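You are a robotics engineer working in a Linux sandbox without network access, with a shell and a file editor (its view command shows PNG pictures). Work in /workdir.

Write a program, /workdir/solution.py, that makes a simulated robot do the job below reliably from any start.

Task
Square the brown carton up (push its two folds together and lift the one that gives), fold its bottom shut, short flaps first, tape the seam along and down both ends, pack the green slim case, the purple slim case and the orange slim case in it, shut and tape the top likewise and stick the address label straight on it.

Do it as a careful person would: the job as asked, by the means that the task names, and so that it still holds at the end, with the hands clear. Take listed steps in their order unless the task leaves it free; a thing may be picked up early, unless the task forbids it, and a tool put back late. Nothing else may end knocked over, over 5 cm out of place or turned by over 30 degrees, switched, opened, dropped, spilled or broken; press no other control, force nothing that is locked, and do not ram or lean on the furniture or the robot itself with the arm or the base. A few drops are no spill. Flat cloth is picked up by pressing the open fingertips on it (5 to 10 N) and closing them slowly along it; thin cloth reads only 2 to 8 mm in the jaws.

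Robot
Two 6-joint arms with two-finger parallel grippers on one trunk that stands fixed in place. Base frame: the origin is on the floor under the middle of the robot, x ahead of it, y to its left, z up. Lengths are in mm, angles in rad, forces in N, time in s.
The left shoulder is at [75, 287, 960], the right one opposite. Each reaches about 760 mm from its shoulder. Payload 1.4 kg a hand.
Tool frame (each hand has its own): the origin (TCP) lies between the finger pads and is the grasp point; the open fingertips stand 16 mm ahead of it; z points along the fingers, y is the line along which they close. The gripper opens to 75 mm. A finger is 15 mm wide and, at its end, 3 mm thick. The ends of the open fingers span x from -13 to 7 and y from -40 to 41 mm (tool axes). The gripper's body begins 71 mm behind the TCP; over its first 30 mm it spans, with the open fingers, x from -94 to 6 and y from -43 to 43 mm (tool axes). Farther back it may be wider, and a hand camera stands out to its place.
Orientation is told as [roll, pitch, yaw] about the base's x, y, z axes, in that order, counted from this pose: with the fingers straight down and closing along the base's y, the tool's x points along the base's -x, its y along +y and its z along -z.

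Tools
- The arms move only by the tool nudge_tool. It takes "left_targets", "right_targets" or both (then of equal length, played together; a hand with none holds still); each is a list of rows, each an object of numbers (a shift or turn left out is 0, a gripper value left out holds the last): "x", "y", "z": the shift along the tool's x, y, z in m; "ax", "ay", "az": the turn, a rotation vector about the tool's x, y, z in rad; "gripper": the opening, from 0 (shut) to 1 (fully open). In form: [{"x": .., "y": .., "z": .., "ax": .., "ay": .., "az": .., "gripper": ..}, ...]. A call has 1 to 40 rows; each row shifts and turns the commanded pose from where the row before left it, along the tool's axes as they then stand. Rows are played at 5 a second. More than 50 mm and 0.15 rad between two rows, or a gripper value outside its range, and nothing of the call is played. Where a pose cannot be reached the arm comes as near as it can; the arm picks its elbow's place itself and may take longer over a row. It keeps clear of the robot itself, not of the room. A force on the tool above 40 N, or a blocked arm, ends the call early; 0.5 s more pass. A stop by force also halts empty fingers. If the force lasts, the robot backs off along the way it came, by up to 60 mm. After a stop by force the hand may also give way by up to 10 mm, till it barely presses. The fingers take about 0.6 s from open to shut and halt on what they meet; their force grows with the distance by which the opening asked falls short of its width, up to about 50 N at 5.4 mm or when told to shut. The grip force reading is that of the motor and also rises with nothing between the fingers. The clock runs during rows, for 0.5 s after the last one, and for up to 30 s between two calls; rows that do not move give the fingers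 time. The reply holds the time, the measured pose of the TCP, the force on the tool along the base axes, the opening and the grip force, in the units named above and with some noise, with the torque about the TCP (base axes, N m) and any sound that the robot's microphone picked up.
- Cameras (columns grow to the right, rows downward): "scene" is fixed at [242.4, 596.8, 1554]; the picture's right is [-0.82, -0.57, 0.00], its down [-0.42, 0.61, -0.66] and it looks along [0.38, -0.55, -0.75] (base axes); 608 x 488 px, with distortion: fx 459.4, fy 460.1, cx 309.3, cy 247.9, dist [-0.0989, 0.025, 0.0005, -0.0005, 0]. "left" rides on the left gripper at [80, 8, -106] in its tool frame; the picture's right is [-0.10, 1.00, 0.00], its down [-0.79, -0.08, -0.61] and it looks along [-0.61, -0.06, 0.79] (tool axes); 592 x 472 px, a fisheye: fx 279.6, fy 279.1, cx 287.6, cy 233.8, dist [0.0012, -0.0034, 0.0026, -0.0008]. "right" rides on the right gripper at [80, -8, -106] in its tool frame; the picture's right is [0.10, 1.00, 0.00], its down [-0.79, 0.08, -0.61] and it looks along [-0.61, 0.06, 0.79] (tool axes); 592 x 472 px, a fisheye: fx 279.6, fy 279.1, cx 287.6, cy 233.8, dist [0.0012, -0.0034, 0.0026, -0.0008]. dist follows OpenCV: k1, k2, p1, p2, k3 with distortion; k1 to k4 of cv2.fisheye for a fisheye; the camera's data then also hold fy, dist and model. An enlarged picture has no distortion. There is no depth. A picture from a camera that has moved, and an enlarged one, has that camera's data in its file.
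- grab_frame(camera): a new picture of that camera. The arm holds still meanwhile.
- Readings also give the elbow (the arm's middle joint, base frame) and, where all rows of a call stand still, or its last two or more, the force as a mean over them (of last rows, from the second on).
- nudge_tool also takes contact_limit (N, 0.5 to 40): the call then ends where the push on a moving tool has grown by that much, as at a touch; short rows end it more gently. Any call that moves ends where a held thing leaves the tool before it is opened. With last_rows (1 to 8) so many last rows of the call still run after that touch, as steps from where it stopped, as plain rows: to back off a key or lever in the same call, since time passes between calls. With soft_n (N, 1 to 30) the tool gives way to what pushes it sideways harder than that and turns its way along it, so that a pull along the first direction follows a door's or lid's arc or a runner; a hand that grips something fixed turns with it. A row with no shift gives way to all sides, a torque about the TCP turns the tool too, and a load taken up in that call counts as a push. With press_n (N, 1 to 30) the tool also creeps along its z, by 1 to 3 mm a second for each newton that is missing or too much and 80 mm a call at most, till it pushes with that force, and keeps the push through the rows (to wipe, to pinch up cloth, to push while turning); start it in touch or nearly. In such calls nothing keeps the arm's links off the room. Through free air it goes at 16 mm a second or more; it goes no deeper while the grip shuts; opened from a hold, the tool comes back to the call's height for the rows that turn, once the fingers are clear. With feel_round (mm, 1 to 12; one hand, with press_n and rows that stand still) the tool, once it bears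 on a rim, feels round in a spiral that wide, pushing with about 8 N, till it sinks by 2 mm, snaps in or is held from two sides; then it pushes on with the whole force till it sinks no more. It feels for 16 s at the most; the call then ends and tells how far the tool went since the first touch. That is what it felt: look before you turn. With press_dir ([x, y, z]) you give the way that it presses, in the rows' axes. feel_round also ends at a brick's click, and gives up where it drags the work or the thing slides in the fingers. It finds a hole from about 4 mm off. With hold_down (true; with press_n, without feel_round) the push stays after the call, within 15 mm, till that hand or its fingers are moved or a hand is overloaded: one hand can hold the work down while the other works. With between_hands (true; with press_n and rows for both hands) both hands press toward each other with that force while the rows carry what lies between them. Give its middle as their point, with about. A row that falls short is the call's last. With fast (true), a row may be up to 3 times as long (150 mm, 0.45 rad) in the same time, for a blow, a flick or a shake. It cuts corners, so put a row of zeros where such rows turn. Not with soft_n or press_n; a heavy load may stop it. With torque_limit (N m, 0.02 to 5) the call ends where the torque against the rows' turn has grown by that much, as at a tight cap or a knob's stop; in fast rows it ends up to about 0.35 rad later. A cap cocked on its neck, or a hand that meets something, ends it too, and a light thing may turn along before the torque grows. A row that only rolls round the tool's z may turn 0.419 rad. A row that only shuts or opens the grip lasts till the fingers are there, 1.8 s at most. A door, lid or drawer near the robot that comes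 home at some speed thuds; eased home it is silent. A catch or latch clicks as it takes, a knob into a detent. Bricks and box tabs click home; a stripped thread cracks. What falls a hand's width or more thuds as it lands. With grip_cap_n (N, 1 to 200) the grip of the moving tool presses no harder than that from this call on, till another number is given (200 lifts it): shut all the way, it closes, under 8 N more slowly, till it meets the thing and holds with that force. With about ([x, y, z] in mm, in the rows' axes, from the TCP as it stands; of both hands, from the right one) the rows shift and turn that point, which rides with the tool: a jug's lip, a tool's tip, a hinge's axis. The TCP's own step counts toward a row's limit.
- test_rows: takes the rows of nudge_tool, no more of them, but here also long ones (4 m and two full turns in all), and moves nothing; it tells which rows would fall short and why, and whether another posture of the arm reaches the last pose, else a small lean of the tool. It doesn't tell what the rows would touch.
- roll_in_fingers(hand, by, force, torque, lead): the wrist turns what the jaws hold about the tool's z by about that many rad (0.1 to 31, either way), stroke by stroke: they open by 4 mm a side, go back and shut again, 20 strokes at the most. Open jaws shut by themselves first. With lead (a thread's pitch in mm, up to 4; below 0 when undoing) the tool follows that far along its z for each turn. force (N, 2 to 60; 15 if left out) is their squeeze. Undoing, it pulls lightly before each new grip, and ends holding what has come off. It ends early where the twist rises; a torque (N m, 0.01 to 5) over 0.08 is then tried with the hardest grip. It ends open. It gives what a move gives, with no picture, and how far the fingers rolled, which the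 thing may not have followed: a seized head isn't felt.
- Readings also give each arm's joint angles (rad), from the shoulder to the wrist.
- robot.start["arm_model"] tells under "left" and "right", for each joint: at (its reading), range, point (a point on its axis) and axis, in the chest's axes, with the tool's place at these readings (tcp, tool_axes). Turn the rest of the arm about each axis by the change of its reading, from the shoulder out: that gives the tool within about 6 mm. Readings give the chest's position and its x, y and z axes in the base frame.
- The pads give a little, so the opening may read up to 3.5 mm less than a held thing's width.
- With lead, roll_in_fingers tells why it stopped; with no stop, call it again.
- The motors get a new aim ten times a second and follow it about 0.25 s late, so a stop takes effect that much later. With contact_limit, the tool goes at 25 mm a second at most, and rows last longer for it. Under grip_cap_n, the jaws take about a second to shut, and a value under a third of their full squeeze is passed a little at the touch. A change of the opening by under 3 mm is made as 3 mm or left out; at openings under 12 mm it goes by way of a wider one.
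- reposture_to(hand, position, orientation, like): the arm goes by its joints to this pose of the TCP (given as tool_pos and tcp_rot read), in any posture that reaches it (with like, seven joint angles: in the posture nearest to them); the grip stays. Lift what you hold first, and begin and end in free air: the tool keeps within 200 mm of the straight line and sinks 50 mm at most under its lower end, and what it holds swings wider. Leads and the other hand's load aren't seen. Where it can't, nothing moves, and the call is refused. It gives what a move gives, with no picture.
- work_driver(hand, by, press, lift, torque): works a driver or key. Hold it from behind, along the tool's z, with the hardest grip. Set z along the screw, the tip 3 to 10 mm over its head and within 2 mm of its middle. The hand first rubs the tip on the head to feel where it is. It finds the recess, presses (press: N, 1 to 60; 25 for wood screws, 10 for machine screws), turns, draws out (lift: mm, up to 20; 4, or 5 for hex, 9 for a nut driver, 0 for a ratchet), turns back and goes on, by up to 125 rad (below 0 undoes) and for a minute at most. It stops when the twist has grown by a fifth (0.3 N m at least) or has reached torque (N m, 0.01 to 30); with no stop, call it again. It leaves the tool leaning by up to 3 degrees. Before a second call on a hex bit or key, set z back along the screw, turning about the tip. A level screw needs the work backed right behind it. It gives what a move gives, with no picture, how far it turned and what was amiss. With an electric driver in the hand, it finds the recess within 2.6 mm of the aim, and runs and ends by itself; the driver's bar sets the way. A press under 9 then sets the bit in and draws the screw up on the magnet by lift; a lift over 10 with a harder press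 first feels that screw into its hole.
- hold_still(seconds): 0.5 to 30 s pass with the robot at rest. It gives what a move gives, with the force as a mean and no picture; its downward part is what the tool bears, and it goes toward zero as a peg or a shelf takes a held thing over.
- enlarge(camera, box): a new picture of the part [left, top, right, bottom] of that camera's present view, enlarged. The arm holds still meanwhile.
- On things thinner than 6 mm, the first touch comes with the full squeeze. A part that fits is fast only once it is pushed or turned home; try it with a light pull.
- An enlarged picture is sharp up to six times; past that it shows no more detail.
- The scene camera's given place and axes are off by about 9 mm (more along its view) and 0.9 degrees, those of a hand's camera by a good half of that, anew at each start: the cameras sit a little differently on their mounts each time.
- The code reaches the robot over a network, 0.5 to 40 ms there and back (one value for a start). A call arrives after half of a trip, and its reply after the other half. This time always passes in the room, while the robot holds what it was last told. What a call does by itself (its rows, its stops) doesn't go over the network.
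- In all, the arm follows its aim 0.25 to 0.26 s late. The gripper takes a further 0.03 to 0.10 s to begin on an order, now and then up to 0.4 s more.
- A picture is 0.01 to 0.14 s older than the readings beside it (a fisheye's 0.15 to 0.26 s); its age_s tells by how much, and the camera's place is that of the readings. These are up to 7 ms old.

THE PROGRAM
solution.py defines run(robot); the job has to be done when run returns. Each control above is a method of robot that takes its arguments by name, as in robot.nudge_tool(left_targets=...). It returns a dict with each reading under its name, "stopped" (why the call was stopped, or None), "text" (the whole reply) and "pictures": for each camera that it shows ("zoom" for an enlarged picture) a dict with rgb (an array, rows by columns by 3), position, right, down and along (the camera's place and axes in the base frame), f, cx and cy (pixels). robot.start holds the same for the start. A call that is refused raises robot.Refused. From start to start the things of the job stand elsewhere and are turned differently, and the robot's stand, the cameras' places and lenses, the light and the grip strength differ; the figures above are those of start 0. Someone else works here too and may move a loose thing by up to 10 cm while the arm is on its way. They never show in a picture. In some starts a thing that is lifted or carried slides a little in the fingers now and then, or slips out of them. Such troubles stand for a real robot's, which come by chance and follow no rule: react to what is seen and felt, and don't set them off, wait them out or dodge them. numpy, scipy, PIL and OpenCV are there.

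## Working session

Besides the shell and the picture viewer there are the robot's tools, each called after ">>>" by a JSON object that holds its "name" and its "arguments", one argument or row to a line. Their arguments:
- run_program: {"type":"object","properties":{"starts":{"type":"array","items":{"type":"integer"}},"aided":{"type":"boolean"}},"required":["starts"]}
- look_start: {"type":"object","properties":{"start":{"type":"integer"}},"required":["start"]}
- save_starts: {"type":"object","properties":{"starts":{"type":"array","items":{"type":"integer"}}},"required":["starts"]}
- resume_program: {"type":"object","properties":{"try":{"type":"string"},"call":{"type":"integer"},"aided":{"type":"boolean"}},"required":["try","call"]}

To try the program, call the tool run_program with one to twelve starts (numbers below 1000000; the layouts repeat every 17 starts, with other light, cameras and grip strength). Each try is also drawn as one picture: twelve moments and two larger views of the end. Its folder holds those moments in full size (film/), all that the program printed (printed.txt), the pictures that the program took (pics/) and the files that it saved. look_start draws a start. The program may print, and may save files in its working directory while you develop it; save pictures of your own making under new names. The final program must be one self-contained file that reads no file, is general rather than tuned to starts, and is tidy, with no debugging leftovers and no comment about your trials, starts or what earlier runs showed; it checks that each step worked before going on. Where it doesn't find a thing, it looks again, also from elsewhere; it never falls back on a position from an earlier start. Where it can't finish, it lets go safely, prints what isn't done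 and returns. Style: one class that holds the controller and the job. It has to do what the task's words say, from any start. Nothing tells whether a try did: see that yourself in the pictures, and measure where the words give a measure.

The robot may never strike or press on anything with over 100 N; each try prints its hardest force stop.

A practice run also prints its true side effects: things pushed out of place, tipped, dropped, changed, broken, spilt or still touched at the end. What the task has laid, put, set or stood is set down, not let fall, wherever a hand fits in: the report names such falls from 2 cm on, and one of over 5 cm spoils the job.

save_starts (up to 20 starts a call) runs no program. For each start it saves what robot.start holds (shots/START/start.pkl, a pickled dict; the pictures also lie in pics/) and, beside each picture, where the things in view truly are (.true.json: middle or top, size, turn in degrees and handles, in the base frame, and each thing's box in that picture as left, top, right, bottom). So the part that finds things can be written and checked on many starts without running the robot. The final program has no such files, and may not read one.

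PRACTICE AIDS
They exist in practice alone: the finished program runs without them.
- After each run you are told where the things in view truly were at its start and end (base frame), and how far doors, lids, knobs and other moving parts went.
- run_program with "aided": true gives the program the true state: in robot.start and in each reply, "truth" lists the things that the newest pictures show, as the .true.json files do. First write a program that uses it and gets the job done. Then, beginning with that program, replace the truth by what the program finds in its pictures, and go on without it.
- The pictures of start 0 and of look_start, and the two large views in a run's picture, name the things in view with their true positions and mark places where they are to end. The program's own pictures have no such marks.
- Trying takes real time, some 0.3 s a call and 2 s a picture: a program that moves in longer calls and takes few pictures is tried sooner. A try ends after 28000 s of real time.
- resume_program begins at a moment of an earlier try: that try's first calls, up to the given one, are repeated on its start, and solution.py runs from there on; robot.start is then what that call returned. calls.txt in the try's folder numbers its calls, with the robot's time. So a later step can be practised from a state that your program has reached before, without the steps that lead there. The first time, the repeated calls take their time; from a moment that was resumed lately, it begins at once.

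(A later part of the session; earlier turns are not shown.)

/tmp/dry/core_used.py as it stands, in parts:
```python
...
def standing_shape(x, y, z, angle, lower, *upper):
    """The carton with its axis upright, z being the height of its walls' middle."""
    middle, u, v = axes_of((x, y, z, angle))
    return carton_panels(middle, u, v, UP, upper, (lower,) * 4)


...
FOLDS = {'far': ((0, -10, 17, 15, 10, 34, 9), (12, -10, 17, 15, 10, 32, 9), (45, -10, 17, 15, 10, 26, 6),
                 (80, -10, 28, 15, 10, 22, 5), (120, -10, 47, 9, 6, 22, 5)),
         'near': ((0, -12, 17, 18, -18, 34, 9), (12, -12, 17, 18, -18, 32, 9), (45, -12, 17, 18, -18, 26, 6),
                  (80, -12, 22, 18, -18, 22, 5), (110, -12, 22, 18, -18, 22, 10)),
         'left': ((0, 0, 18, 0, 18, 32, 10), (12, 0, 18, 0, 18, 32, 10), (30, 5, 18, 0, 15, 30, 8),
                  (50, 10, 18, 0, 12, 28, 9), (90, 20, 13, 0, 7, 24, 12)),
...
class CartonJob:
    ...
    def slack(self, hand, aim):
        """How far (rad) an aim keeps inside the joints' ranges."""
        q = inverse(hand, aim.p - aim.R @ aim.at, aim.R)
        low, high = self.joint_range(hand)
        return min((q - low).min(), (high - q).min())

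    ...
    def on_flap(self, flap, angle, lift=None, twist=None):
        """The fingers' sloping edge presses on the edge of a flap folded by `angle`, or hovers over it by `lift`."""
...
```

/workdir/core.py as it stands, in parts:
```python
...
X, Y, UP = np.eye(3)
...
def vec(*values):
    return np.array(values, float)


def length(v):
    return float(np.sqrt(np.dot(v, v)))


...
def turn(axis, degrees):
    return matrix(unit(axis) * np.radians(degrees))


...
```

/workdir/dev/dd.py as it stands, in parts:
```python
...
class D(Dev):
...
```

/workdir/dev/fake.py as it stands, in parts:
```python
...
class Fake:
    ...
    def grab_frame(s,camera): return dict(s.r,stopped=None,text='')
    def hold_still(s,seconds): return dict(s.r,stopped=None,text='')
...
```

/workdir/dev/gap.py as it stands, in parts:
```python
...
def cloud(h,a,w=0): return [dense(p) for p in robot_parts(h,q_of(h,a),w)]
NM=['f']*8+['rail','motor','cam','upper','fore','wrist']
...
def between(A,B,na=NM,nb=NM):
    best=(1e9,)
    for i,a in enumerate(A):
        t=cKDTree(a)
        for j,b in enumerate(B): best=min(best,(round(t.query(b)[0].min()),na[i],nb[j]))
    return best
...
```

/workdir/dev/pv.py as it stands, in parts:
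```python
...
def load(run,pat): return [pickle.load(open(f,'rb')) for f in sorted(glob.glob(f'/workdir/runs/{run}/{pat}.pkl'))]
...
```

```bash
cd /workdir; cat > solution.py <<'E'
import cv2
def run(robot):
    for k in range(2):
        for c in ('scene','left','right'):
            r=robot.grab_frame(camera=c); cv2.imwrite(f'v{k}{c}.png',r['pictures'][c]['rgb'][:,:,::-1])
            if c=='scene': print([(t['name'][13:],t['centre'],t.get('now')) for t in r['truth'] if t['name'].startswith('brown') and 'flap' not in t['name']])
        robot.hold_still(seconds=22)
E
dev/T 098_start7 127 290 | grep -vE "park|retreat|fold_on|come_to|take_gun|slide_gun|let_gun|carry" | head -70
```

```text
spot tape gun [319,397,742,10] d[-13,-5,0] q0.11
spot tape gun [386,342,737,99] d[-14,-2,0] q0.83
follow#155 standing [416,62,870,8,0,0,0,0,0] q [0.95, 0.96, 0.96, 0.96] l [0.02, 0.05, 0.05, 0.05] TRUE [427,65,876,7] B l-0 r0 f-1 b-1 sq89 T l0 r1 f
follow#158 standing [418,62,870,8,0,0,0,0,0] q [0.95] l [0.02] TRUE [427,65,876,7] B l-0 r0 f-1 b-1 sq89 T l0 r1 f-0 b1
follow#161 standing [417,62,870,8,0,0,0,0,0] q [0.95] l [0.02] TRUE [427,65,876,7] B l-0 r0 f-1 b-1 sq89 T l0 r1 f-0 b1
follow#165 standing [416,62,870,8,0,0,0,2,-1] q [0.99] l [0.04] TRUE [427,65,876,7] B l-0 r0 f-1 b-1 sq89 T l0 r1 f-0 b1
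#167 grip_flaps l p[389,145,995] e[0,2,0] r[0,0,1] F[0,0,0] g3 m0.69
#167 grip_flaps r p[415,-27,994] e[2,0,-1] r[0,0,1] F[-1,0,1] g3 m0.69
follow#176 standing [385,62,870,22,0,0,0,2,2] q [0.95] l [0.02] TRUE [396,68,876,22] B l-0 r0 f-0 b0 sq88 T l0 r1 f0 b1
follow#179 standing [384,65,870,22,0,0,0,-5,1] q [0.95] l [0.02] TRUE [396,68,876,22] B l-0 r0 f-0 b0 sq88 T l0 r1 f0 b1
#180 fold l p[506,134,1033] e[-2,1,-1] r[0,1,0] F[1,0,0] g0 m0.22
#181 fold l p[509,134,998] e[1,1,-4] r[1,1,0] F[-1,0,1] g0 m0.22
#183 fold l p[508,132,997] e[-1,-1,3] r[-1,-1,0] F[1,0,-10] g0 m0.22
    far 110 tw 4 TRUE [391,65,876,23] B l116 r0 f-0 b0 sq88 T l0 r1 f0 b1
#197 fold_short_flaps l p[333,87,1048] e[1,0,3] r[-1,0,0] F[0,0,-1] g0 m0.49
follow#200 standing [384,64,870,23,0,62,0,2,2] q [0.95] l [0.03] TRUE [392,66,876,23] B l70 r0 f-0 b0 sq88 T l0 r1 f0 b1
#201 fold l p[261,-3,1034] e[0,3,0] r[0,0,0] F[0,-1,0] g0 m0.20
#202 fold l p[263,-6,1004] e[2,0,2] r[0,0,1] F[0,-1,-1] g0 m0.33
#203 fold l p[259,-9,1002] e[-2,-3,8] r[-2,2,0] F[0,0,-11] g0 m0.36
    near 105 tw 0 TRUE [400,72,876,24] B l101 r120 f-0 b0 sq91 T l0 r1 f2 b0
follow#216 standing [387,69,870,23,0,105,125,-4,-1] q [0.94] l [0.03] TRUE [400,72,876,24] B l101 r120 f-0 b0 sq91 T l0 r1 f2 b0
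#217 fold r p[359,-15,1051] e[1,1,-2] r[-1,-1,0] F[0,-1,0] g0 m0.43
#218 fold r p[359,-13,1020] e[1,2,-1] r[-1,1,0] F[-1,-2,0] g0 m0.43
#219 fold r p[357,-12,1018] e[-1,3,6] r[1,1,0] F[0,-1,-9] g0 m0.43
    right 44 tw 0 TRUE [405,65,876,24] B l106 r122 f-0 b56 sq90 T l0 r1 f-1 b6
#226 fold_short_flaps l p[340,84,1021] e[1,6,-6] r[2,0,0] F[0,-1,1] g0 m-0.00
follow#229 standing [392,54,870,31,0,85,85,-6,42] q [0.97] l [0.0] TRUE [406,57,876,29] B l88 r89 f-1 b70 sq88 T l0 r1 f-1 b6
    right 88 tw 0 TRUE [420,59,876,38] B l90 r96 f-1 b90 sq91 T l0 r1 f4 b0
#236 fold_short_flaps r p[353,3,1025] e[1,-1,-5] r[-1,0,0] F[0,0,1] g0 m0.36
follow#239 standing [410,49,870,36,0,86,88,-4,46] q [0.96] l [0.01] TRUE [421,57,876,38] B l88 r86 f-1 b49 sq91 T l0 r1 f2 b0
-- fold_short_flaps None
#240 fold r p[337,147,1043] e[-3,2,5] r[0,0,0] F[0,0,-1] g0 m0.14
#241 fold r p[337,148,1000] e[-4,4,-5] r[-1,1,0] F[0,-1,1] g0 m0.32
#246 fold r p[339,148,1002] e[-1,4,5] r[1,1,0] F[1,0,-10] g0 m0.36
    left 90 tw 0 TRUE [432,41,876,36] B l90 r90 f90 b80 sq90 T l0 r1 f-4 b0
follow#258 standing [415,39,870,36,0,90,90,90,85] q [0.95] l [0.01] TRUE [432,41,876,36] B l90 r90 f90 b80 sq90 T l0 r1 f-4 b0
#259 hold_seam l p[292,73,980] e[-1,1,-3] r[0,1,-1] F[0,0,1] g0 m0.85
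#260 touch l p[349,29,931] e[-1,2,0] r[0,1,0] F[1,0,0] g0 m0.91
#261 touch l p[349,27,927] e[-1,1,1] r[0,0,0] F[1,0,-1] g0 m0.90
#262 touch l p[350,25,925] e[1,-2,4] r[-1,0,-1] F[1,0,-1] g0 m0.89
#263 touch l p[351,24,926] e[2,-3,1] r[-1,0,-1] F[0,0,-10] g0 m0.90
#264 hold_seam r p[410,70,930] e[-3,8,5] r[1,0,0] F[3,-3,-3] g0 m0.18
#265 hold_seam r p[408,73,925] e[-2,3,0] r[0,1,1] F[1,-1,-11] g0 m0.19
#266 lift_off l p[272,85,980] e[0,1,3] r[-1,0,0] F[1,0,-1] g0 m0.78
follow#269 standing [415,39,870,34,0,90,90,90,85] q [0.96] l [0.01] TRUE [428,46,876,36] B l90 r90 f90 b84 sq90 T l0 r1 f1 b8
-- hold_seam None
spot tape gun [386,344,739,100] d[-14,1,1] q0.83
spot tape gun [389,344,738,100] d[-11,0,1] q0.78
#282 fetch_gun l p[380,388,886] e[-1,-1,-3] r[0,1,0] F[0,0,1] g22 m0.45
#283 tape_near_end l p[201,141,993] e[-2,5,0] r[0,1,0] F[2,-3,-2] g22 m0.34
    gun [-3.   0.   3.6] q0.98
==   #285>> left hand out of reach, approached as far as the arm can: row 10 (row 10: the arm would meet the other arm; short by 24.0 mm and 0.0 rad)
#286 tape_near_end l p[254,-63,1082] e[0,0,0] r[0,0,0] F[0,0,-4] g22 m0.58
== ERR #286 an arm could not reach its place ['tape_near_end:1293', 'go:685', 'move:31', 'move:672'] TRUE [427,48,876,37] B l90 r90 f90 b84 sq90 T l0 
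#287 let_go l p[255,-64,1088] e[1,-1,7] r[-1,-1,0] F[-1,1,-1] g22 m0.58
#287 let_go r p[408,80,934] e[3,3,9] r[2,0,0] F[-1,0,-1] g12 m0.21
#288 let_go l p[250,46,1224] e[-4,9,12] r[-4,-2,0] F[5,-7,-1] g22 m0.79
```

>>> {"name": "resume_program", "arguments": {
  "try": "098_start0",
  "call": 102,
  "aided": true
}}

```text
start 0: the program crashed; ended at 177 s after 1 calls; force stops 0; side effects: parcel is still touched; parcel right is still touched; parcel back is still touched; parcel left is still touched; picture: runs/099_start0/film.png
truly, at the start (base frame, mm): brown carton middle [535.0, 235.0, 742.0], turned -90.0 degrees; green slim case middle [399.0, -202.0, 759.0], turned -61.0 degrees; brown carton inside top [490.0, 235.0, 828.0], turned -90.0 degrees; purple slim case middle [501.0, -175.0, 759.0], turned -90.0 degrees; orange slim case middle [604.0, -195.0, 759.0], turned 71.0 degrees; address label middle [705.0, -180.0, 815.0], turned -90.0 degrees; brown carton back bottom flap middle [441.0, 65.0, 752.0], turned to 0.0 degrees (shut 90.0, open 0.0); brown carton right bottom flap middle [445.0, 40.0, 745.0], turned to -0.0 degrees (shut 90.0, open 0.0); brown carton front bottom flap middle [441.0, 235.0, 742.0], turned to 0.0 degrees (shut 90.0, open 0.0); brown carton left bottom flap middle [445.0, 260.0, 749.0], turned to 0.0 degrees (shut 90.0, open 0.0); brown carton back wall middle [535.0, 65.0, 752.0], turned to 178.0 degrees (shut 90.0, open 0.0); brown carton left wall middle [535.0, 260.0, 749.0], turned to 2.0 degrees (shut 90.0, open 0.0); brown carton back top flap middle [629.0, 65.0, 752.0], turned to 0.0 degrees (shut 90.0, open 0.0)
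truly, at the end (base frame, mm): brown carton middle [451.0, 221.0, 822.0], turned -89.0 degrees; green slim case middle [399.0, -202.0, 759.0], turned -61.0 degrees; brown carton inside top [408.0, 156.0, 881.0], turned -89.0 degrees; purple slim case middle [501.0, -175.0, 759.0], turned -90.0 degrees; orange slim case middle [604.0, -195.0, 759.0], turned 71.0 degrees; address label middle [705.0, -180.0, 815.0], turned -90.0 degrees; brown carton left wall middle [449.0, 293.0, 989.0], turned to 135.0 degrees (shut 90.0, open 0.0); brown carton right wall middle [453.0, 140.0, 827.0], turned to 135.0 degrees (shut 90.0, open 0.0); brown carton left bottom flap middle [359.0, 291.0, 989.0], turned to 0.0 degrees (shut 90.0, open 0.0); brown carton right bottom flap middle [363.0, 138.0, 827.0], turned to -0.0 degrees (shut 90.0, open 0.0); brown carton back wall middle [451.0, 212.0, 994.0], turned to 45.0 degrees (shut 90.0, open 0.0); brown carton left top flap middle [539.0, 295.0, 989.0], turned to 0.0 degrees (shut 90.0, open 0.0); brown carton right top flap middle [543.0, 142.0, 827.0], turned to -0.0 degrees (shut 90.0, open 0.0); brown carton front bottom flap middle [357.0, 219.0, 822.0], turned to 0.0 degrees (shut 90.0, open 0.0); brown carton back bottom flap middle [357.0, 210.0, 994.0], turned to 0.0 degrees (shut 90.0, open 0.0); brown carton front top flap middle [545.0, 223.0, 822.0], turned to 0.0 degrees (shut 90.0, open 0.0)
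truly, parts that move: brown carton back bottom flap turns from 90 (shut) to 0 (open) degrees: 0 at the start, 0 to 0 on the way, 0 at the end; brown carton right bottom flap turns from 90 (shut) to 0 (open) degrees: -0 at the start, -0 to -0 on the way, -0 at the end; brown carton front bottom flap turns from 90 (shut) to 0 (open) degrees: 0 at the start, 0 to 0 on the way, 0 at the end; brown carton left bottom flap turns from 90 (shut) to 0 (open) degrees: 0 at the start, 0 to 0 on the way, 0 at the end; brown carton back wall turns from 90 (shut) to 0 (open) degrees: 178 at the start, 45 to 178 on the way, 45 at the end; brown carton left wall turns from 90 (shut) to 0 (open) degrees: 2 at the start, 2 to 135 on the way, 135 at the end; brown carton back top flap turns from 90 (shut) to 0 (open) degrees: 0 at the start, 0 to 0 on the way, 0 at the end; brown carton left top flap turns from 90 (shut) to 0 (open) degrees: 0 at the start, 0 to 0 on the way, 0 at the end
Traceback (most recent call last):
  File "solution.py", line 6, in run
    if c=='scene': print([(t['name'][13:],t['centre'],t.get('now')) for t in r['truth'] if t['name'].startswith('brown') and 'flap' not in t['name']])
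                                          ~^^^^^^^^^^
KeyError: 'centre'
```

```bash
cd /workdir; dev/T 098_start7 183 257 | grep -E "fold_on|TRUE" | grep -v follow | sed 's/ g0 m/ m/; s/fold_on //' | cut -c1-90; echo; dev/T 098_start5 170 206 | grep -vE "park|carry" | sed 's/ g0 m/ m/; s/fold_on //'| cut -c1-150
```

```text
#184 l p[508,131,997] e[-1,-2,3] r[-1,-1,0] F[1,0,-10] m0.22
#185 l p[494,127,995] e[2,1,1] r[-1,0,0] F[0,-1,-9] m0.26
#186 l p[479,120,993] e[3,1,3] r[-1,-1,0] F[0,-1,-8] m0.31
#187 l p[459,113,981] e[-1,1,-2] r[-1,0,0] F[0,0,-7] m0.35
#188 l p[442,107,965] e[-4,1,-9] r[0,2,0] F[0,0,-4] m0.39
#189 l p[431,102,948] e[-4,1,-12] r[-1,2,0] F[-1,-1,-3] m0.42
#190 l p[426,100,940] e[0,3,-6] r[0,1,0] F[-1,-1,-3] m0.44
#191 l p[423,100,932] e[3,5,-3] r[0,0,1] F[-1,-1,-4] m0.45
#192 l p[419,98,918] e[3,5,-4] r[0,0,0] F[-1,-1,-3] m0.43
#193 l p[418,96,903] e[4,5,-5] r[0,0,1] F[-2,-1,-2] m0.38
#194 l p[416,94,889] e[3,4,-4] r[0,0,1] F[-1,-1,-3] m0.33
    far 110 tw 4 TRUE [391,65,876,23] B l116 r0 f-0 b0 sq88 T l0 r1 f0 b1
#204 l p[259,-9,1001] e[-2,-3,7] r[-2,2,0] F[0,0,-10] m0.36
#205 l p[278,-2,999] e[-1,-3,6] r[-2,1,0] F[0,0,-11] m0.31
#206 l p[297,8,990] e[2,-1,1] r[-1,0,0] F[0,0,-9] m0.28
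#207 l p[315,17,976] e[3,0,-5] r[0,-1,0] F[0,1,-5] m0.27
#208 l p[328,27,959] e[3,5,-12] r[3,-1,0] F[0,0,-3] m0.27
#209 l p[336,34,946] e[-1,6,-11] r[2,0,-1] F[0,0,-3] m0.30
#210 l p[338,36,935] e[-8,5,-6] r[1,2,-1] F[1,0,-4] m0.35
#211 l p[343,37,925] e[-8,4,-4] r[1,2,-1] F[1,0,-4] m0.39
#212 l p[347,41,906] e[-6,6,-10] r[2,1,-1] F[1,0,-5] m0.43
#213 l p[349,43,886] e[-4,9,-15] r[3,0,-1] F[1,0,-5] m0.48
    near 105 tw 0 TRUE [400,72,876,24] B l101 r120 f-0 b0 sq91 T l0 r1 f2 b0
#220 r p[357,-12,1018] e[-1,3,6] r[1,1,0] F[0,-1,-9] m0.43
#221 r p[352,-2,1018] e[1,-1,7] r[1,-1,0] F[1,2,-10] m0.44
#222 r p[346,13,1015] e[0,-2,8] r[1,-1,0] F[1,3,-12] m0.37
#223 r p[338,29,1004] e[-1,1,7] r[0,-1,0] F[1,1,-12] m0.33
#224 r p[330,45,975] e[-6,4,-10] r[-2,1,1] F[1,-4,-8] m0.29
    right 44 tw 0 TRUE [405,65,876,24] B l106 r122 f-0 b56 sq90 T l0 r1 f-1 b6
#230 r p[348,9,952] e[3,-10,-34] r[-8,-1,-1] F[0,0,-3] m0.53
#231 r p[344,16,941] e[1,-14,-31] r[-8,0,-1] F[0,1,-3] m0.55
#232 r p[342,24,930] e[-1,-15,-26] r[-7,1,-1] F[0,2,-4] m0.51
#233 r p[344,31,922] e[-1,-13,-17] r[-5,1,0] F[0,2,-5] m0.48
#234 r p[345,39,917] e[-3,-9,-5] r[-3,1,0] F[0,2,-6] m0.46
    right 88 tw 0 TRUE [420,59,876,38] B l90 r96 f-1 b90 sq91 T l0 r1 f4 b0
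#247 r p[339,148,1002] e[-1,4,5] r[1,1,0] F[1,0,-10] m0.36
#248 r p[349,135,1002] e[-2,4,6] r[1,0,0] F[1,0,-11] m0.35
#249 r p[357,124,999] e[-6,6,7] r[1,0,1] F[1,-1,-10] m0.29
#250 r p[370,106,990] e[-5,-1,6] r[0,1,1] F[1,1,-10] m0.24
#251 r p[384,85,957] e[-1,-13,-17] r[-4,2,0] F[0,1,-7] m0.20
#252 r p[388,81,953] e[-7,-8,-9] r[-4,1,0] F[1,1,-8] m0.18
#253 r p[389,79,938] e[-14,-5,-10] r[-4,3,1] F[2,0,-9] m0.18
#254 r p[389,81,934] e[-19,1,-1] r[-2,3,1] F[3,0,-11] m0.18
#255 r p[391,80,925] e[-21,0,2] r[-2,4,2] F[3,0,-12] m0.16
    left 90 tw 0 TRUE [432,41,876,36] B l90 r90 f90 b80 sq90 T l0 r1 f-4 b0

#170 grip_flaps l p[392,152,999] e[-2,2,0] r[0,0,1] F[0,0,0] g3 m0.74
#170 grip_flaps r p[414,-22,996] e[0,1,-3] r[0,0,0] F[0,0,1] g3 m0.65
follow#179 standing [389,68,874,22,0,0,0,-3,4] q [0.95] l [0.01] TRUE [404,66,876,20] B l1 r0 f-0 b-0 sq86 T l0 r1 f1 b0
follow#182 standing [391,69,874,23,0,0,0,1,3] q [0.95] l [0.01] TRUE [404,66,876,20] B l1 r0 f-0 b-0 sq86 T l0 r1 f1 b0
#183 fold l p[510,136,1040] e[-5,-2,3] r[-1,0,0] F[2,0,-1] m0.18
#184 fold l p[513,136,1002] e[-2,-1,-3] r[1,0,-1] F[0,0,0] m0.18
#187 fold l p[517,137,1001] e[1,-1,4] r[0,-1,0] F[1,0,-9] m0.18
#188 l p[517,138,1000] e[2,0,3] r[0,-2,0] F[1,0,-9] m0.18
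#189 l p[500,131,1000] e[1,1,3] r[-1,-1,0] F[1,-1,-10] m0.22
#190 l p[485,124,997] e[3,1,4] r[-1,-1,0] F[0,-1,-9] m0.26
#191 l p[464,116,984] e[-3,0,-3] r[0,0,0] F[1,0,-7] m0.30
#192 l p[449,112,968] e[-5,2,-8] r[0,1,0] F[1,0,-5] m0.34
#193 l p[438,106,955] e[-5,1,-9] r[-1,2,0] F[0,0,-4] m0.37
#194 l p[433,104,944] e[0,3,-5] r[0,0,1] F[-1,-1,-4] m0.39
#195 l p[437,104,942] e[9,5,5] r[0,-3,1] F[-2,-1,-5] m0.41
#196 l p[431,102,932] e[8,5,6] r[1,-3,1] F[-1,-1,-6] m0.38
#197 l p[440,103,928] e[19,8,17] r[1,-5,1] F[-1,-2,-8] m0.33
#198 l p[440,103,927] e[19,7,16] r[1,-5,1] F[-1,-2,-10] m0.33
#199 l p[441,103,928] e[20,8,16] r[1,-5,1] F[-1,-2,-13] m0.33
#200 l p[441,103,928] e[20,8,16] r[1,-5,1] F[-1,-2,-15] m0.33
#201 l p[443,101,927] e[24,7,31] r[1,-8,1] F[2,-2,-20] m0.27
#202 l p[443,101,927] e[24,7,30] r[1,-8,1] F[2,-2,-20] m0.27
#203 l p[443,101,927] e[23,6,30] r[1,-8,1] F[2,-2,-20] m0.27
#204 l p[443,101,927] e[23,6,30] r[1,-8,1] F[2,-2,-20] m0.27
    far 110 tw 0 TRUE [360,44,876,22] B l60 r0 f-2 b-0 sq87 T l0 r1 f-2 b3
== ERR #205 the far flap did not fold ['fold_short_flaps:1133', 'fold:1115', '_fo:95', 'fold_on:1128'] TRUE [360,44,876,22] B l60 r0 f-2 b-0 sq87 T l0
#206 let_go l p[443,99,933] e[0,-2,5] r[-1,-1,0] F[1,0,-2] g12 m0.22
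#206 let_go r p[262,-258,1026] e[-1,0,3] r[0,-1,0] F[1,1,-2] g12 m0.37
```

```bash
cd /workdir; for r in "310 340" "440 470" "560 600"; do dev/T 098_start13 $r | grep -E "roll \[|tape_far|follow|gun|==|hook" | sed 's/ g22//; s/    roll//' | cut -c1-130; echo; done
```

```text
 [-53,1,18] [1,1,-10] [25,-94,40] []
 [-31,0,17] [1,1,-9] [25,-94,40] ['rip']
 [-9,-1,17] [1,2,-9] [25,-94,40] ['rip']
 [10,1,16] [0,2,-9] [25,-93,40] ['rip']
 [31,-1,16] [0,2,-9] [25,-93,40] ['rip']
 [52,2,15] [0,1,-9] [25,-93,40] ['rip']
 [55,4,14] [1,0,-9] [25,-93,41] []
 [67,5,12] [1,0,-9] [25,-94,41] ['rip']
 [88,2,11] [1,-1,-9] [25,-94,41] ['rip']
#320 hook r p[327,-3,984] e[-3,2,-1] r[0,0,0] F[0,0,0] g0 m0.19
follow#321 standing [431,51,872,24,0,90,90,90,90] q [0.96] l [0.0] TRUE [429,45,876,24] B l90 r90 f90 b90 sq90 T l0 r1 f2 b3
#322 hook r p[327,1,940] e[-2,0,1] r[0,0,0] F[0,0,0] g64 m0.11
    gun [3.2 0.  7.5] q0.99
 [99,-3,8] [1,0,-9] [-112,2,-6] ['rip']
 [99,-3,8] [1,1,-9] [-113,1,-6] []
 [107,1,9] [1,0,-9] [-113,1,-6] []
 [140,4,-38] [0,-1,-2] [-113,1,-6] []
#334 tape_far_end l p[553,105,912] e[-1,1,3] r[0,-1,0] F[0,0,-1] m0.26
#338 tape_far_end l p[547,100,897] e[7,3,-12] r[0,0,1] F[0,0,2] m0.27
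 [129,0,-14] [-3,0,1] [-114,1,-6] []
 [64,24,22] [-2,-1,-1] [-89,4,-5] ['rip, snap']
== ERR #340 the roller lost the carton ['tape_far_end:1339', 'lay:1269', '_ro:100', 'roll:1256'] TRUE [448,58,876,25] B l90 r90 f9

 [87,1,10] [1,0,-9] [31,-108,38] ['rip']
#441 hook r p[348,17,984] e[-2,1,0] r[0,0,1] F[0,0,0] g0 m0.12
follow#442 standing [452,69,872,26,0,90,90,90,90] q [0.96] l [0.0] TRUE [450,62,876,25] B l90 r90 f90 b90 sq90 T l0 r1 f2 b0
#443 hook r p[347,19,941] e[-3,1,2] r[0,0,0] F[1,0,-1] g64 m0.17
    gun [-0.9  0.   6. ] q0.99
 [94,0,8] [1,0,-9] [-119,0,-1] ['rip']
 [100,0,8] [1,0,-9] [-119,0,0] []
 [104,-1,8] [2,0,-9] [-119,0,0] []
 [115,0,8] [1,0,-9] [-119,0,0] []
 [123,0,8] [1,-1,-9] [-119,0,0] []
 [129,-1,7] [0,-1,-9] [-118,0,0] []
 [135,-3,6] [0,-1,-9] [-118,0,0] []
#454 tape_far_end l p[570,125,908] e[-4,-1,-1] r[0,0,-1] F[0,0,0] m0.18
#456 tape_far_end l p[563,120,895] e[4,1,-15] r[0,0,1] F[0,0,2] m0.25
 [119,2,-17] [-2,0,3] [-118,1,0] ['rip']
 [118,-1,-17] [-7,1,3] [-122,0,0] ['rip']
 [114,0,-24] [-7,1,3] [-126,0,1] []
 [111,1,-40] [-7,1,3] [-129,-1,1] []
 [111,1,-52] [-7,1,4] [-129,-1,1] []
 [106,3,-50] [-1,0,4] [-127,-1,0] []
 [107,-2,-13] [-2,1,3] [-127,-1,0] []
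 [113,5,-18] [-7,2,3] [-129,-2,0] []
 [113,8,-14] [-8,1,1] [-129,-1,0] []
 [110,10,-25] [-7,1,-1] [-129,-1,0] []
 [108,11,-46] [-7,1,-2] [-129,-1,0] []
 [104,12,-50] [-1,0,-1] [-128,-2,0] []
 [106,11,-39] [0,1,3] [-128,-2,0] []
 [40,2,24] [-1,2,0] [-103,2,1] ['rip, snap']
== ERR #470 the roller lost the carton ['tape_far_end:1339', 'lay:1269', '_ro:100', 'roll:1256'] TRUE [456,66,876,26] B l90 r90 f9

 [-89,1,18] [0,-1,-10] [14,27,0] []
 [-81,-2,16] [0,0,-8] [14,27,0] ['rip']
 [-66,-2,16] [1,1,-9] [14,27,0] ['rip']
 [-52,0,16] [1,1,-9] [35,-104,41] []
 [-32,0,16] [1,1,-9] [34,-104,41] ['rip']
 [-10,2,15] [1,0,-9] [35,-104,41] ['rip']
 [9,0,14] [1,0,-9] [35,-104,41] ['rip']
 [28,0,15] [1,0,-9] [35,-104,41] ['rip']
 [59,1,13] [0,0,-8] [35,-104,41] ['rip']
 [65,2,11] [0,-1,-9] [34,-104,42] ['rip']
 [74,2,10] [0,-1,-9] [34,-104,42] []
 [90,0,10] [0,-1,-9] [34,-104,42] ['rip']
#573 hook r p[364,27,987] e[-1,2,3] r[0,0,0] F[0,0,-1] g0 m0.22
follow#574 standing [470,80,872,26,0,90,90,90,90] q [0.97] l [0.0] TRUE [465,73,876,26] B l90 r90 f90 b90 sq90 T l0 r1 f2 b0
#575 hook r p[365,29,942] e[-2,1,3] r[0,0,0] F[0,0,-1] g64 m0.11
    gun [9.8 0.  8.1] q1.00
 [96,-2,8] [1,-1,-9] [-115,1,0] ['rip']
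 [103,-1,8] [1,-1,-9] [-115,1,0] []
 [109,0,8] [1,-1,-9] [-115,1,-1] []
 [116,-1,8] [0,-1,-9] [-115,1,-1] []
 [124,-1,6] [0,-1,-9] [-116,1,-1] []
 [155,-3,-40] [-1,-1,-3] [-115,0,-1] []
#587 tape_far_end l p[595,140,902] e[7,2,-7] r[0,-3,3] F[0,0,1] m-0.25
#592 tape_far_end l p[576,137,890] e[2,6,-20] r[1,0,0] F[1,0,3] m0.02
 [123,-1,-22] [-2,0,4] [-120,0,-1] []
 [122,-2,-20] [-2,1,5] [-121,0,-1] []
 [119,-1,-15] [-6,1,4] [-125,-2,-1] ['rip']
 [117,0,-19] [-7,1,3] [-126,-2,-1] []
 [115,2,-36] [-7,1,2] [-127,-3,-1] ['rip']
 [113,2,-44] [-7,0,1] [-127,-3,0] ['rip']
 [113,1,-60] [-7,0,1] [-128,-3,-1] []
 [110,-1,-62] [-5,0,2] [-127,-3,0] []
```

```bash
cd /workdir
cat dev/dd.py dev/lay.py | head -60; cat > dev/t1.py <<'E'
from core import *
import json
for k in range(17):
    T={t['name']:t for f in('scene','left','right') for t in json.load(open(f'/workdir/shots/{k}/pics/000_{f}.true.json'))['things']}
    L=T['address label']; c=vec(*L['centre']); a=turn(UP,L['yaw']+90)
    o=f"{k:2d} L{c[:2].astype(int).tolist()} {L['yaw']+90:.0f} "
    for n in('green','purple','orange'):
        t=T[n+' slim case']; p=vec(*t['centre']); R=turn(UP,t['yaw'])
        ends=[(c+a@vec(-57,s*38,0)-p)@R for s in(1,-1)]
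        o+=f"| {n[0]}{p[:2].astype(int).tolist()} {(t['yaw']+180)%180-180:.0f} r{length(p[:2]-(60,-300)):.0f} "
    o+=str(np.round(ends)[:,:2].astype(int).tolist())
    g=T['red tape gun']; print(o,'gun',g['centre'][:2],g['yaw'])
E
dev/py dev/t1.py
```

```text
from fake import *
class D(Dev):
    def follow(s,shape,guess,*a,**k): return guess
    def find(s,name,*a,**k): return s.places[name]
    def settle(s,*a,**k): pass
    def grip_flaps(s,*a): pass
    def require(s,*a): pass
    def touch(s,aims,way,force,search=24): s.move(**{h:shifted(a,way*8) for h,a in aims.items()})
def low(): return [(l.split()[2].split('<')[0],l.split()[3],l.split()[-1]) for l in open('trace.txt') if l.startswith('#') and float(l.split()[-1][1:])<.15]
if __name__=='__main__':
 for x,y in((395,48),(445,25)):
  for z in(136.5,52.3):
    s=D(Fake(4)); s.nopics=1; s.park(*HANDS); s.work=vec(x,y,35); s.places['carton']=vec(x+15,y-18,740+z,34,0,90,90,90,90); s.places['tape gun']=vec(400,480,740,12)
    s.turn_gun(); s.twists['left']=0; s.go('right',s.on_flap('left',90)); s.fetch_gun(); s.run_tape(); s.lay_gun_down(); print(x,z,low())
import sys; sys.path.insert(0,'/workdir/dev')
from base import *
def truth(s):
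    th={}
    for c in ['scene','left','right']:
        for t in json.load(open(f'/workdir/shots/{s}/pics/000_{c}.true.json'))['things']: th.setdefault(t['name'],t)
    return th
if __name__=='__main__':
    ims=[]
    for s in range(17):
        d=pickle.load(open(f'/workdir/shots/{s}/start.pkl','rb')); c=d['pictures']['scene']; k=3.4
        X,Y=np.meshgrid(np.arange(900,0,-k),np.arange(800,-500,-k),indexing='ij')
        u=project(c,np.stack([X,Y,X*0+742],-1).reshape(-1,3)).reshape(*X.shape,2).astype(np.float32)
        im=cv2.remap(c['rgb'][:,:,::-1],u[...,0],u[...,1],cv2.INTER_LINEAR)
        px=lambda p:(int((800-p[1])/k),int((900-p[0])/k))
        for n,t in truth(s).items():
            if 'centre' in t and 'size' in t and 'carton ' not in n:
                R=Rz(D(t['yaw'])); a,b_=t['size'][0]/2,t['size'][1]/2; x0=-a
                if n=='brown carton': a=280;b_=137
                cv2.polylines(im,[np.array([px(t['centre']+R@V(x,y,0)) for x,y in((x0,-b_),(a,-b_),(a,b_),(x0,b_))])],True,(0,255,0) if 'carton' in n else (0,255,255),1)
        for x in (300,430): cv2.line(im,px((x,800)),px((x,-500)),(255,0,0),1)
        for y in (0,400): cv2.line(im,px((0,y)),px((900,y)),(255,0,0),1)
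        cv2.putText(im,str(s),(5,25),0,.9,(0,0,255),2); ims.append(im)
    ims+=[ims[0]*0]*3
    cv2.imwrite('/workdir/dev/a.png',np.vstack([np.hstack(ims[r*5:r*5+5]) for r in range(4)]))Traceback (most recent call last):
  File "/workdir/dev/t1.py", line 12, in <module>
    g=T['red tape gun']; print(o,'gun',g['centre'][:2],g['yaw'])
      ~^^^^^^^^^^^^^^^^
KeyError: 'red tape gun'
```

```bash
cd /workdir; sed -i "s/g=T\['red tape gun'\]; print.*/g=T.get('red tape gun'); print(o,'gun',g and (I(g['centre'][:2]),g['yaw']))/; s/^import json/import json\nI=lambda v:[int(x) for x in v]/" dev/t1.py; dev/py dev/t1.py | tr -d ' ' | sed 's/|/ /g'; cat dev/fake.py | head -40; dev/py dev/lay.py
```

```text
0L[705,-180]0 g[399,-202]-61r353 p[501,-175]-90r458 o[604,-195]-109r554[[64,-24],[-7,-49]]gunNone
1L[542,-197]-29 g[240,-240]-87r190 p[324,-247]-86r269 o[419,-191]-74r375[[-28,103],[26,49]]gunNone
2L[542,-159]-17 g[278,-229]-87r229 p[351,-175]-90r317 o[428,-169]-99r391[[73,-60],[-2,-49]]gunNone
3L[720,-280]2 g[365,-257]-88r308 p[467,-264]-88r409 o[626,-216]-81r572[[-33,-31],[-109,-22]]gunNone
4L[605,-180]0 g[317,-175]-90r286 p[401,-175]-90r363 o[485,-175]-90r443[[-33,63],[43,63]]gunNone
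5L[595,-196]34 g[329,-151]-91r308 p[409,-195]-92r364 o[487,-153]-88r452[[45,38],[109,78]]gunNone
6L[666,-165]-25 g[299,-258]-104r243 p[405,-214]-85r356 o[536,-206]-105r485[[-121,65],[-46,52]]gunNone
7L[555,-230]0 g[267,-225]-90r220 p[351,-225]-90r301 o[435,-225]-90r382[[-33,63],[43,63]]gunNone
8L[470,218]14 g[320,-18]-43r384 p[402,20]-39r468 o[565,44]-6r611[[179,-179],[153,-108]]gunNone
9L[727,-215]-21 g[353,-253]-96r297 p[445,-263]-79r387 o[582,-227]-90r527[[-68,105],[3,78]]gunNone
10L[625,-260]7 g[377,-252]-86r321 p[458,-203]-85r410 o[538,-222]-88r484[[8,26],[84,32]]gunNone
11L[655,-180]0 g[343,-229]-107r292 p[451,-175]-90r410 o[535,-175]-90r491[[-33,63],[43,63]]gunNone
12L[651,-179]40 g[318,-255]-93r262 p[437,-316]-121r377 o[492,-133]-154r463[[58,-88],[77,-162]]gunNone
13L[626,-148]0 g[343,-290]-83r283 p[433,-161]-79r398 o[541,-141]-85r507[[-28,31],[47,24]]gunNone
14L[629,-176]18 g[363,-171]-96r329 p[458,-237]-85r403 o[533,-243]-90r476[[-86,30],[-13,54]]gun([525,419],17.0)
15L[625,-177]-24 g[306,-162]-98r282 p[440,-188]-172r396 o[641,48]-72r677[[143,-102],[199,-153]]gunNone
16L[655,-230]0 g[367,-225]-90r316 p[451,-225]-90r398 o[535,-225]-90r481[[-33,63],[43,63]]gunNone
"""ideal robot for dry runs: follows its command exactly"""
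import sys,os,pickle; os.makedirs('/tmp/dry',exist_ok=True); os.chdir('/tmp/dry'); sys.path.insert(0,'/workdir/dev')
from h import *
class Fake:
    Refused=Exception
    def __init__(s,n):
        s.start=pickle.load(open(f'/workdir/shots/{n}/start.pkl','rb')); s.r=dict(s.start)
        s.P={h:forward(h,np.delete(s.r[h+'_joint angles'],2)) for h in HANDS}
    def nudge_tool(s,**k):
        for h in HANDS:
            p,R=s.P[h]
            for w in k.get(h+'_targets',[]):
                p=p+R@vec(*[w.get(a,0) for a in'xyz'])*1000; R=R@matrix([w.get(a,0) for a in('ax','ay','az')])
                if 'gripper' in w: s.r[h+'_grip_width']=w['gripper']*75
            s.P[h]=p,R; s.r[h+'_joint angles']=np.insert(inverse(h,p,R),2,0); s.r[h+'_tool_pos']=p; s.r[h+'_tcp_rot']=Rotation.from_matrix(R@FINGERS_DOWN).as_euler('xyz')
        return dict(s.r,stopped=None,text='')
    def grab_frame(s,camera): return dict(s.r,stopped=None,text='')
    def hold_still(s,seconds): return dict(s.r,stopped=None,text='')
if __name__=='__main__':
    s=Dev(Fake(4)); s.nopics=1; t=time.time(); S=s.survey(); print(time.time()-t); print(open('trace.txt').read()[-500:])
    s=Dev(Fake(4)); im=[]
    for c in CAMERAS:
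        x=s.look(c); m=hidden(x,5); a=x['rgb'].copy(); a[m,0]=160; im.append(cv2.resize(a,(500,400)))
    cv2.imwrite('/workdir/dev/a.png',np.hstack(im)[:,:,::-1])
```

View /workdir/dev/a.png

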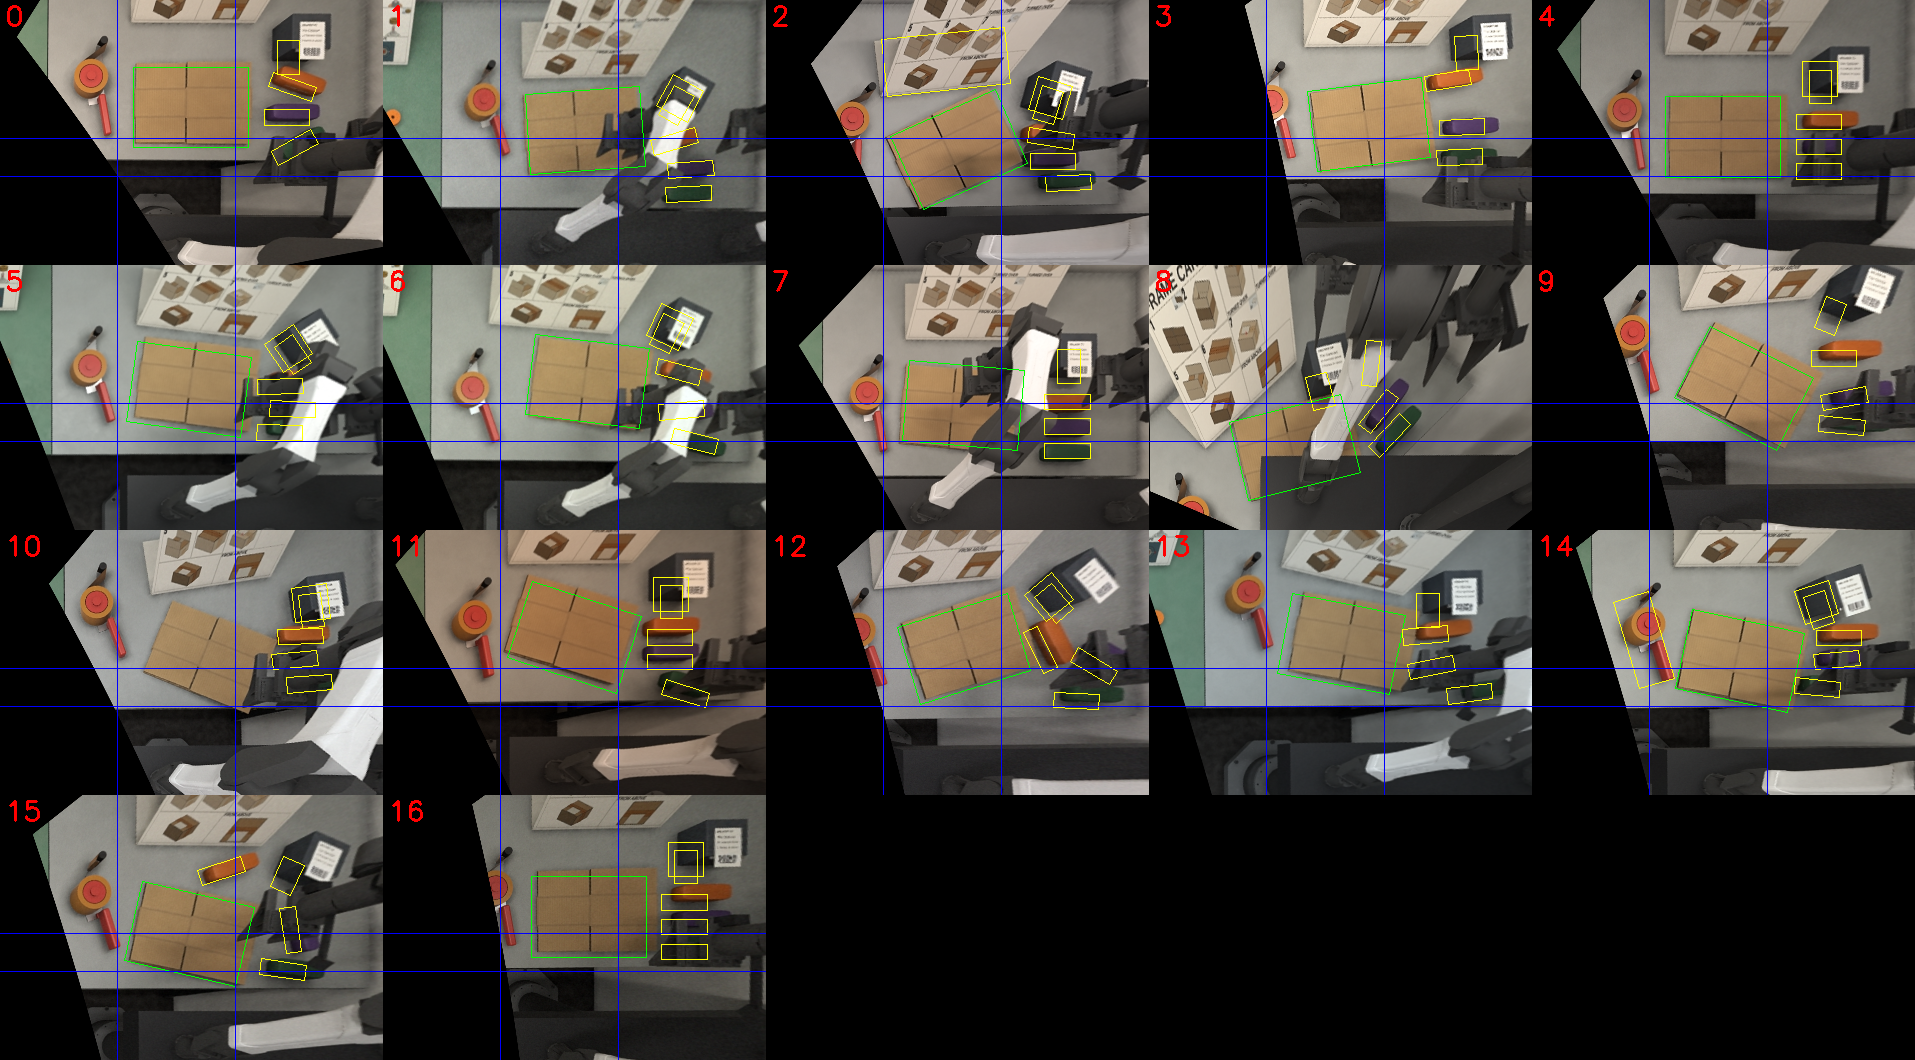

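```bash
cd /workdir; dev/T 098_start7 383 401 | cut -c1-120; dev/T 098_start7 128 150| cut -c1-120 | head -14; dev/T 098_start5 314 330 | cut -c1-120; dev/T 098_start10 105 130 | cut -c1-150 | grep -v park
```

```text
#389 come_to l p[399,346,867] e[2,2,-2] r[1,-1,0] F[0,0,1] g60 m0.55
spot tape gun [404,323,740,-80] d[-11,-3,0] q0.84
==   #393>> the left forearm leant on something, up to 5 N
#394 take_gun l p[404,304,796] e[-4,1,2] r[1,1,0] F[1,0,-1] g60 m0.71
#397 take_gun l p[406,301,760] e[-2,-2,1] r[-1,0,0] F[0,1,-1] g60 m0.71
#400 take_gun l p[407,306,758] e[0,2,-1] r[1,0,0] F[0,-1,1] g0 m0.71
== ERR #400 the hand missed the handle of the tape gun ['slide_gun:1199', 'take_gun:1190'] TRUE [453,6,876,38] B l88 r87
#401 let_go l p[408,309,756] e[0,3,-2] r[0,0,0] F[0,-1,1] g12 m0.70
#401 let_go r p[272,-257,1017] e[4,0,-4] r[-1,1,0] F[-2,-1,4] g12 m0.39
#134 come_to l p[340,407,868] e[0,4,-1] r[0,0,0] F[0,-1,1] g60 m0.59
spot tape gun [319,397,742,10] d[-13,-5,0] q0.11
#138 take_gun l p[337,403,793] e[-2,2,-1] r[0,0,0] F[0,0,1] g60 m0.87
#140 take_gun l p[337,401,758] e[-2,0,-1] r[0,0,0] F[0,0,0] g60 m0.99
#143 take_gun l p[340,401,759] e[1,0,1] r[0,0,0] F[0,0,0] g22 m0.99
#144 slide_gun l p[392,362,759] e[0,8,-2] r[2,0,-1] F[0,-1,1] g22 m0.60
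#147 let_gun_go l p[386,350,746] e[-2,-8,1] r[-2,0,-1] F[0,1,-1] g60 m0.62
#148 let_gun_go l p[388,350,856] e[0,-8,1] r[-2,0,-1] F[0,1,0] g60 m0.58
#149 park l p[229,362,1001] e[-2,-3,4] r[-1,-1,0] F[2,1,-4] g0 m0.43
spot tape gun [386,342,737,99] d[-14,-2,0] q0.83
-- slide_gun None
follow#155 standing [416,62,870,8,0,0,0,0,0] q [0.95, 0.96, 0.96, 0.96] l [0.02, 0.05, 0.05, 0.05] TRUE [427,65,876,7] B
follow#158 standing [418,62,870,8,0,0,0,0,0] q [0.95] l [0.02] TRUE [427,65,876,7] B l-0 r0 f-1 b-1 sq89 T l0 r1 f-0 b1
follow#161 standing [417,62,870,8,0,0,0,0,0] q [0.95] l [0.02] TRUE [427,65,876,7] B l-0 r0 f-1 b-1 sq89 T l0 r1 f-0 b1
#320 come_to l p[400,356,871] e[0,2,-2] r[0,0,0] F[0,0,1] g60 m0.51
spot tape gun [400,335,747,-80] d[-18,3,0] q0.81
==   #324>> the left forearm leant on something, up to 7 N
==   #325>> the left forearm leant on something, up to 7 N
#325 take_gun l p[404,315,799] e[0,0,2] r[0,0,0] F[0,0,-1] g60 m0.73
#326 take_gun l p[396,315,764] e[-8,0,2] r[0,1,1] F[1,0,-2] g60 m0.73
#330 take_gun l p[418,312,762] e[14,-3,0] r[-1,-2,-1] F[-2,0,1] g0 m0.73
== ERR #330 the hand missed the handle of the tape gun ['slide_gun:1199', 'take_gun:1190'] TRUE [349,44,876,21] B l37 r0
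#105 come_to l p[281,194,951] e[-1,-1,-1] r[0,0,0] F[0,0,1] g44 m0.48
#105 come_to r p[296,-57,952] e[-1,4,-1] r[1,0,0] F[0,-1,1] g44 m0.82
follow#108 tube [447,88,739,4,0,-5,-3,4] q [0.97] l [0.03] TRUE [448,89,853,4] B l0 r0 f0 b-0 sq96 T l0 r-0 f0 b-0
==   #109>> left hand out of reach, approached as far as the arm can: row 3 (row 3: the arm would meet the other arm; short by 4.0 mm and 0.017 rad)
#110 stand_up l p[295,155,899] e[0,0,0] r[0,0,0] F[0,0,0] g44 m0.33
#110 stand_up r p[295,-18,906] e[-1,1,-1] r[0,0,0] F[0,0,1] g44 m0.66
== ERR #110 reposture_to was refused: it found no way there; nothing moved ['stand_up:1019', 'together:689', 'move:31', 'move:671', 'regain_command:67
==   #111>> right hand out of reach, approached as far as the arm can: row 1 (row 1: the arm would meet the other arm; short by 9.0 mm and 0.017 rad)
#113 let_go l p[295,156,899] e[0,0,0] r[0,0,0] F[0,0,0] g56 m0.33
#113 let_go r p[310,-16,899] e[0,0,0] r[0,0,0] F[0,0,0] g56 m0.66
#114 retreat r p[310,-17,1000] e[1,-1,1] r[0,0,0] F[0,0,0] g56 m0.66
#115 retreat l p[296,156,1002] e[1,0,2] r[-1,-1,0] F[1,0,-1] g56 m0.66
== CK 117 let_go TRUE [448,89,853,4] B l0 r0 f0 b-0 sq96 T l0 r-0 f0 b-0 t218
follow#120 tube [445,88,739,4,0,-5,-14,6] q [0.94] l [0.02] TRUE [448,89,853,4] B l0 r0 f0 b-0 sq96 T l0 r-0 f0 b-0
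#121 come_to l p[276,207,955] e[0,-2,3] r[-1,-1,-1] F[3,0,-3] g44 m0.45
#121 come_to r p[292,-57,950] e[-4,3,-2] r[0,0,0] F[1,-1,0] g44 m0.81
follow#124 tube [447,88,739,4,0,-6,-4,5] q [0.97] l [0.03] TRUE [448,89,853,4] B l0 r0 f0 b-0 sq96 T l0 r-0 f0 b-0
==   #125>> left hand out of reach, approached as far as the arm can: row 3 (row 3: the arm would meet the other arm; short by 5.0 mm and 0.017 rad)
#127 stand_up l p[296,154,901] e[0,0,0] r[0,0,0] F[0,0,0] g44 m0.33
#127 stand_up r p[309,-16,898] e[0,0,0] r[0,0,0] F[0,0,0] g44 m0.66
#128 stand_up l p[312,156,902] e[-3,2,-6] r[1,1,-1] F[-1,0,2] g44 m0.34
#128 stand_up r p[327,-18,907] e[0,-1,-1] r[0,0,0] F[0,0,0] g44 m0.72
#129 grip_flaps l p[316,156,903] e[1,3,-4] r[1,1,0] F[-5,0,4] g3 m0.34
#129 grip_flaps r p[328,-18,907] e[1,-1,-1] r[0,0,0] F[-1,0,0] g3 m0.72
#130 stand_up l p[344,150,1026] e[-1,-2,-6] r[1,1,0] F[0,0,3] g3 m0.34
#130 stand_up r p[353,-23,1029] e[2,-3,-2] r[0,0,-1] F[0,0,1] g3 m0.23
```

```bash
cd /workdir; cat > dev/t2.py <<'E'
from gap import *
import core_used as C
def panel_cloud(P):
    a,b,c,d=P; return np.array([a+(b-a)*i+(c-a)*j for i in np.linspace(0,1,25) for j in np.linspace(0,1,12)])
def test(FO):
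  C.FOLDS.update(FO)
  for flap in FO:
    hand='left' if flap in('far','near') else 'right'
    o=[]
    for x,y in((385,65),(385,110),(440,65),(440,110)):
      for z in(136.5,52.3):
        s=S; s.places['carton']=vec(x,y,740+z,23+.09*(x-385),0,0,0,0,0)
        tw=max((0,-4,4,-8,8,-12,-16),key=lambda t:min(.15,*(s.slack(hand,s.on_flap(flap,a,twist=t)) for a,*_ in C.FOLDS[flap])))
        m=min(s.slack(hand,s.on_flap(flap,a,twist=tw)) for a in range(0,C.FOLDS[flap][-1][0]+1,10))
        o.append('%d/%.2f'%(tw,m))
    s.places['carton']=vec(400,80,876,24,0,0 if flap=='far' else 62,0,0,0); P=standing_shape(*s.places['carton']); cl=[]
    if hand=='left':
      oth=[panel_cloud(P[i]) for i in((4 if flap=='far' else 1),7,10)]
      for a in range(0,111,15):
        c=cloud(hand,s.on_flap(flap,a,twist=0)); cl.append([between(c,[x],NM,['o'])[0] for x in oth])
    print(flap,*o,np.array(cl).T.tolist())
S=D(Fake(4))
test(dict(C.FOLDS))
test({'far': ((0, -10, 11, 15, 10, 34, 9), (12, -10, 11, 15, 10, 32, 9), (45, -10, 11, 15, 10, 26, 7),
                 (75, -10, 14, 15, 10, 22, 5), (90, -10, 32, 13, 9, 22, 5), (120, -10, 47, 9, 6, 22, 5)),
         'near': ((0, -12, 11, 18, -18, 34, 9), (12, -12, 11, 18, -18, 32, 9), (45, -12, 11, 18, -18, 26, 7),
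                  (75, -12, 14, 18, -18, 22, 5), (90, -12, 22, 18, -18, 22, 6), (110, -12, 22, 18, -18, 22, 10)),
         'left': ((0, 0, 12, 0, 18, 32, 11), (12, 0, 12, 0, 18, 32, 11), (30, 5, 12, 0, 15, 30, 9),
                  (50, 10, 12, 0, 12, 28, 9), (90, 20, 13, 0, 7, 24, 12))})
E
dev/py dev/t2.py
```

```text
Traceback (most recent call last):
  File "/workdir/dev/t2.py", line 23, in <module>
    test(dict(C.FOLDS))
    ~~~~^^^^^^^^^^^^^^^
  File "/workdir/dev/t2.py", line 20, in test
    c=cloud(hand,s.on_flap(flap,a,twist=0)); cl.append([between(c,[x],NM,['o'])[0] for x in oth])
                                                        ~~~~~~~^^^^^^^^^^^^^^^^
  File "/workdir/dev/gap.py", line 17, in between
    for j,b in enumerate(B): best=min(best,(round(t.query(b)[0].min()),na[i],nb[j]))
                                                                       ~~^^^
IndexError: list index out of range
```

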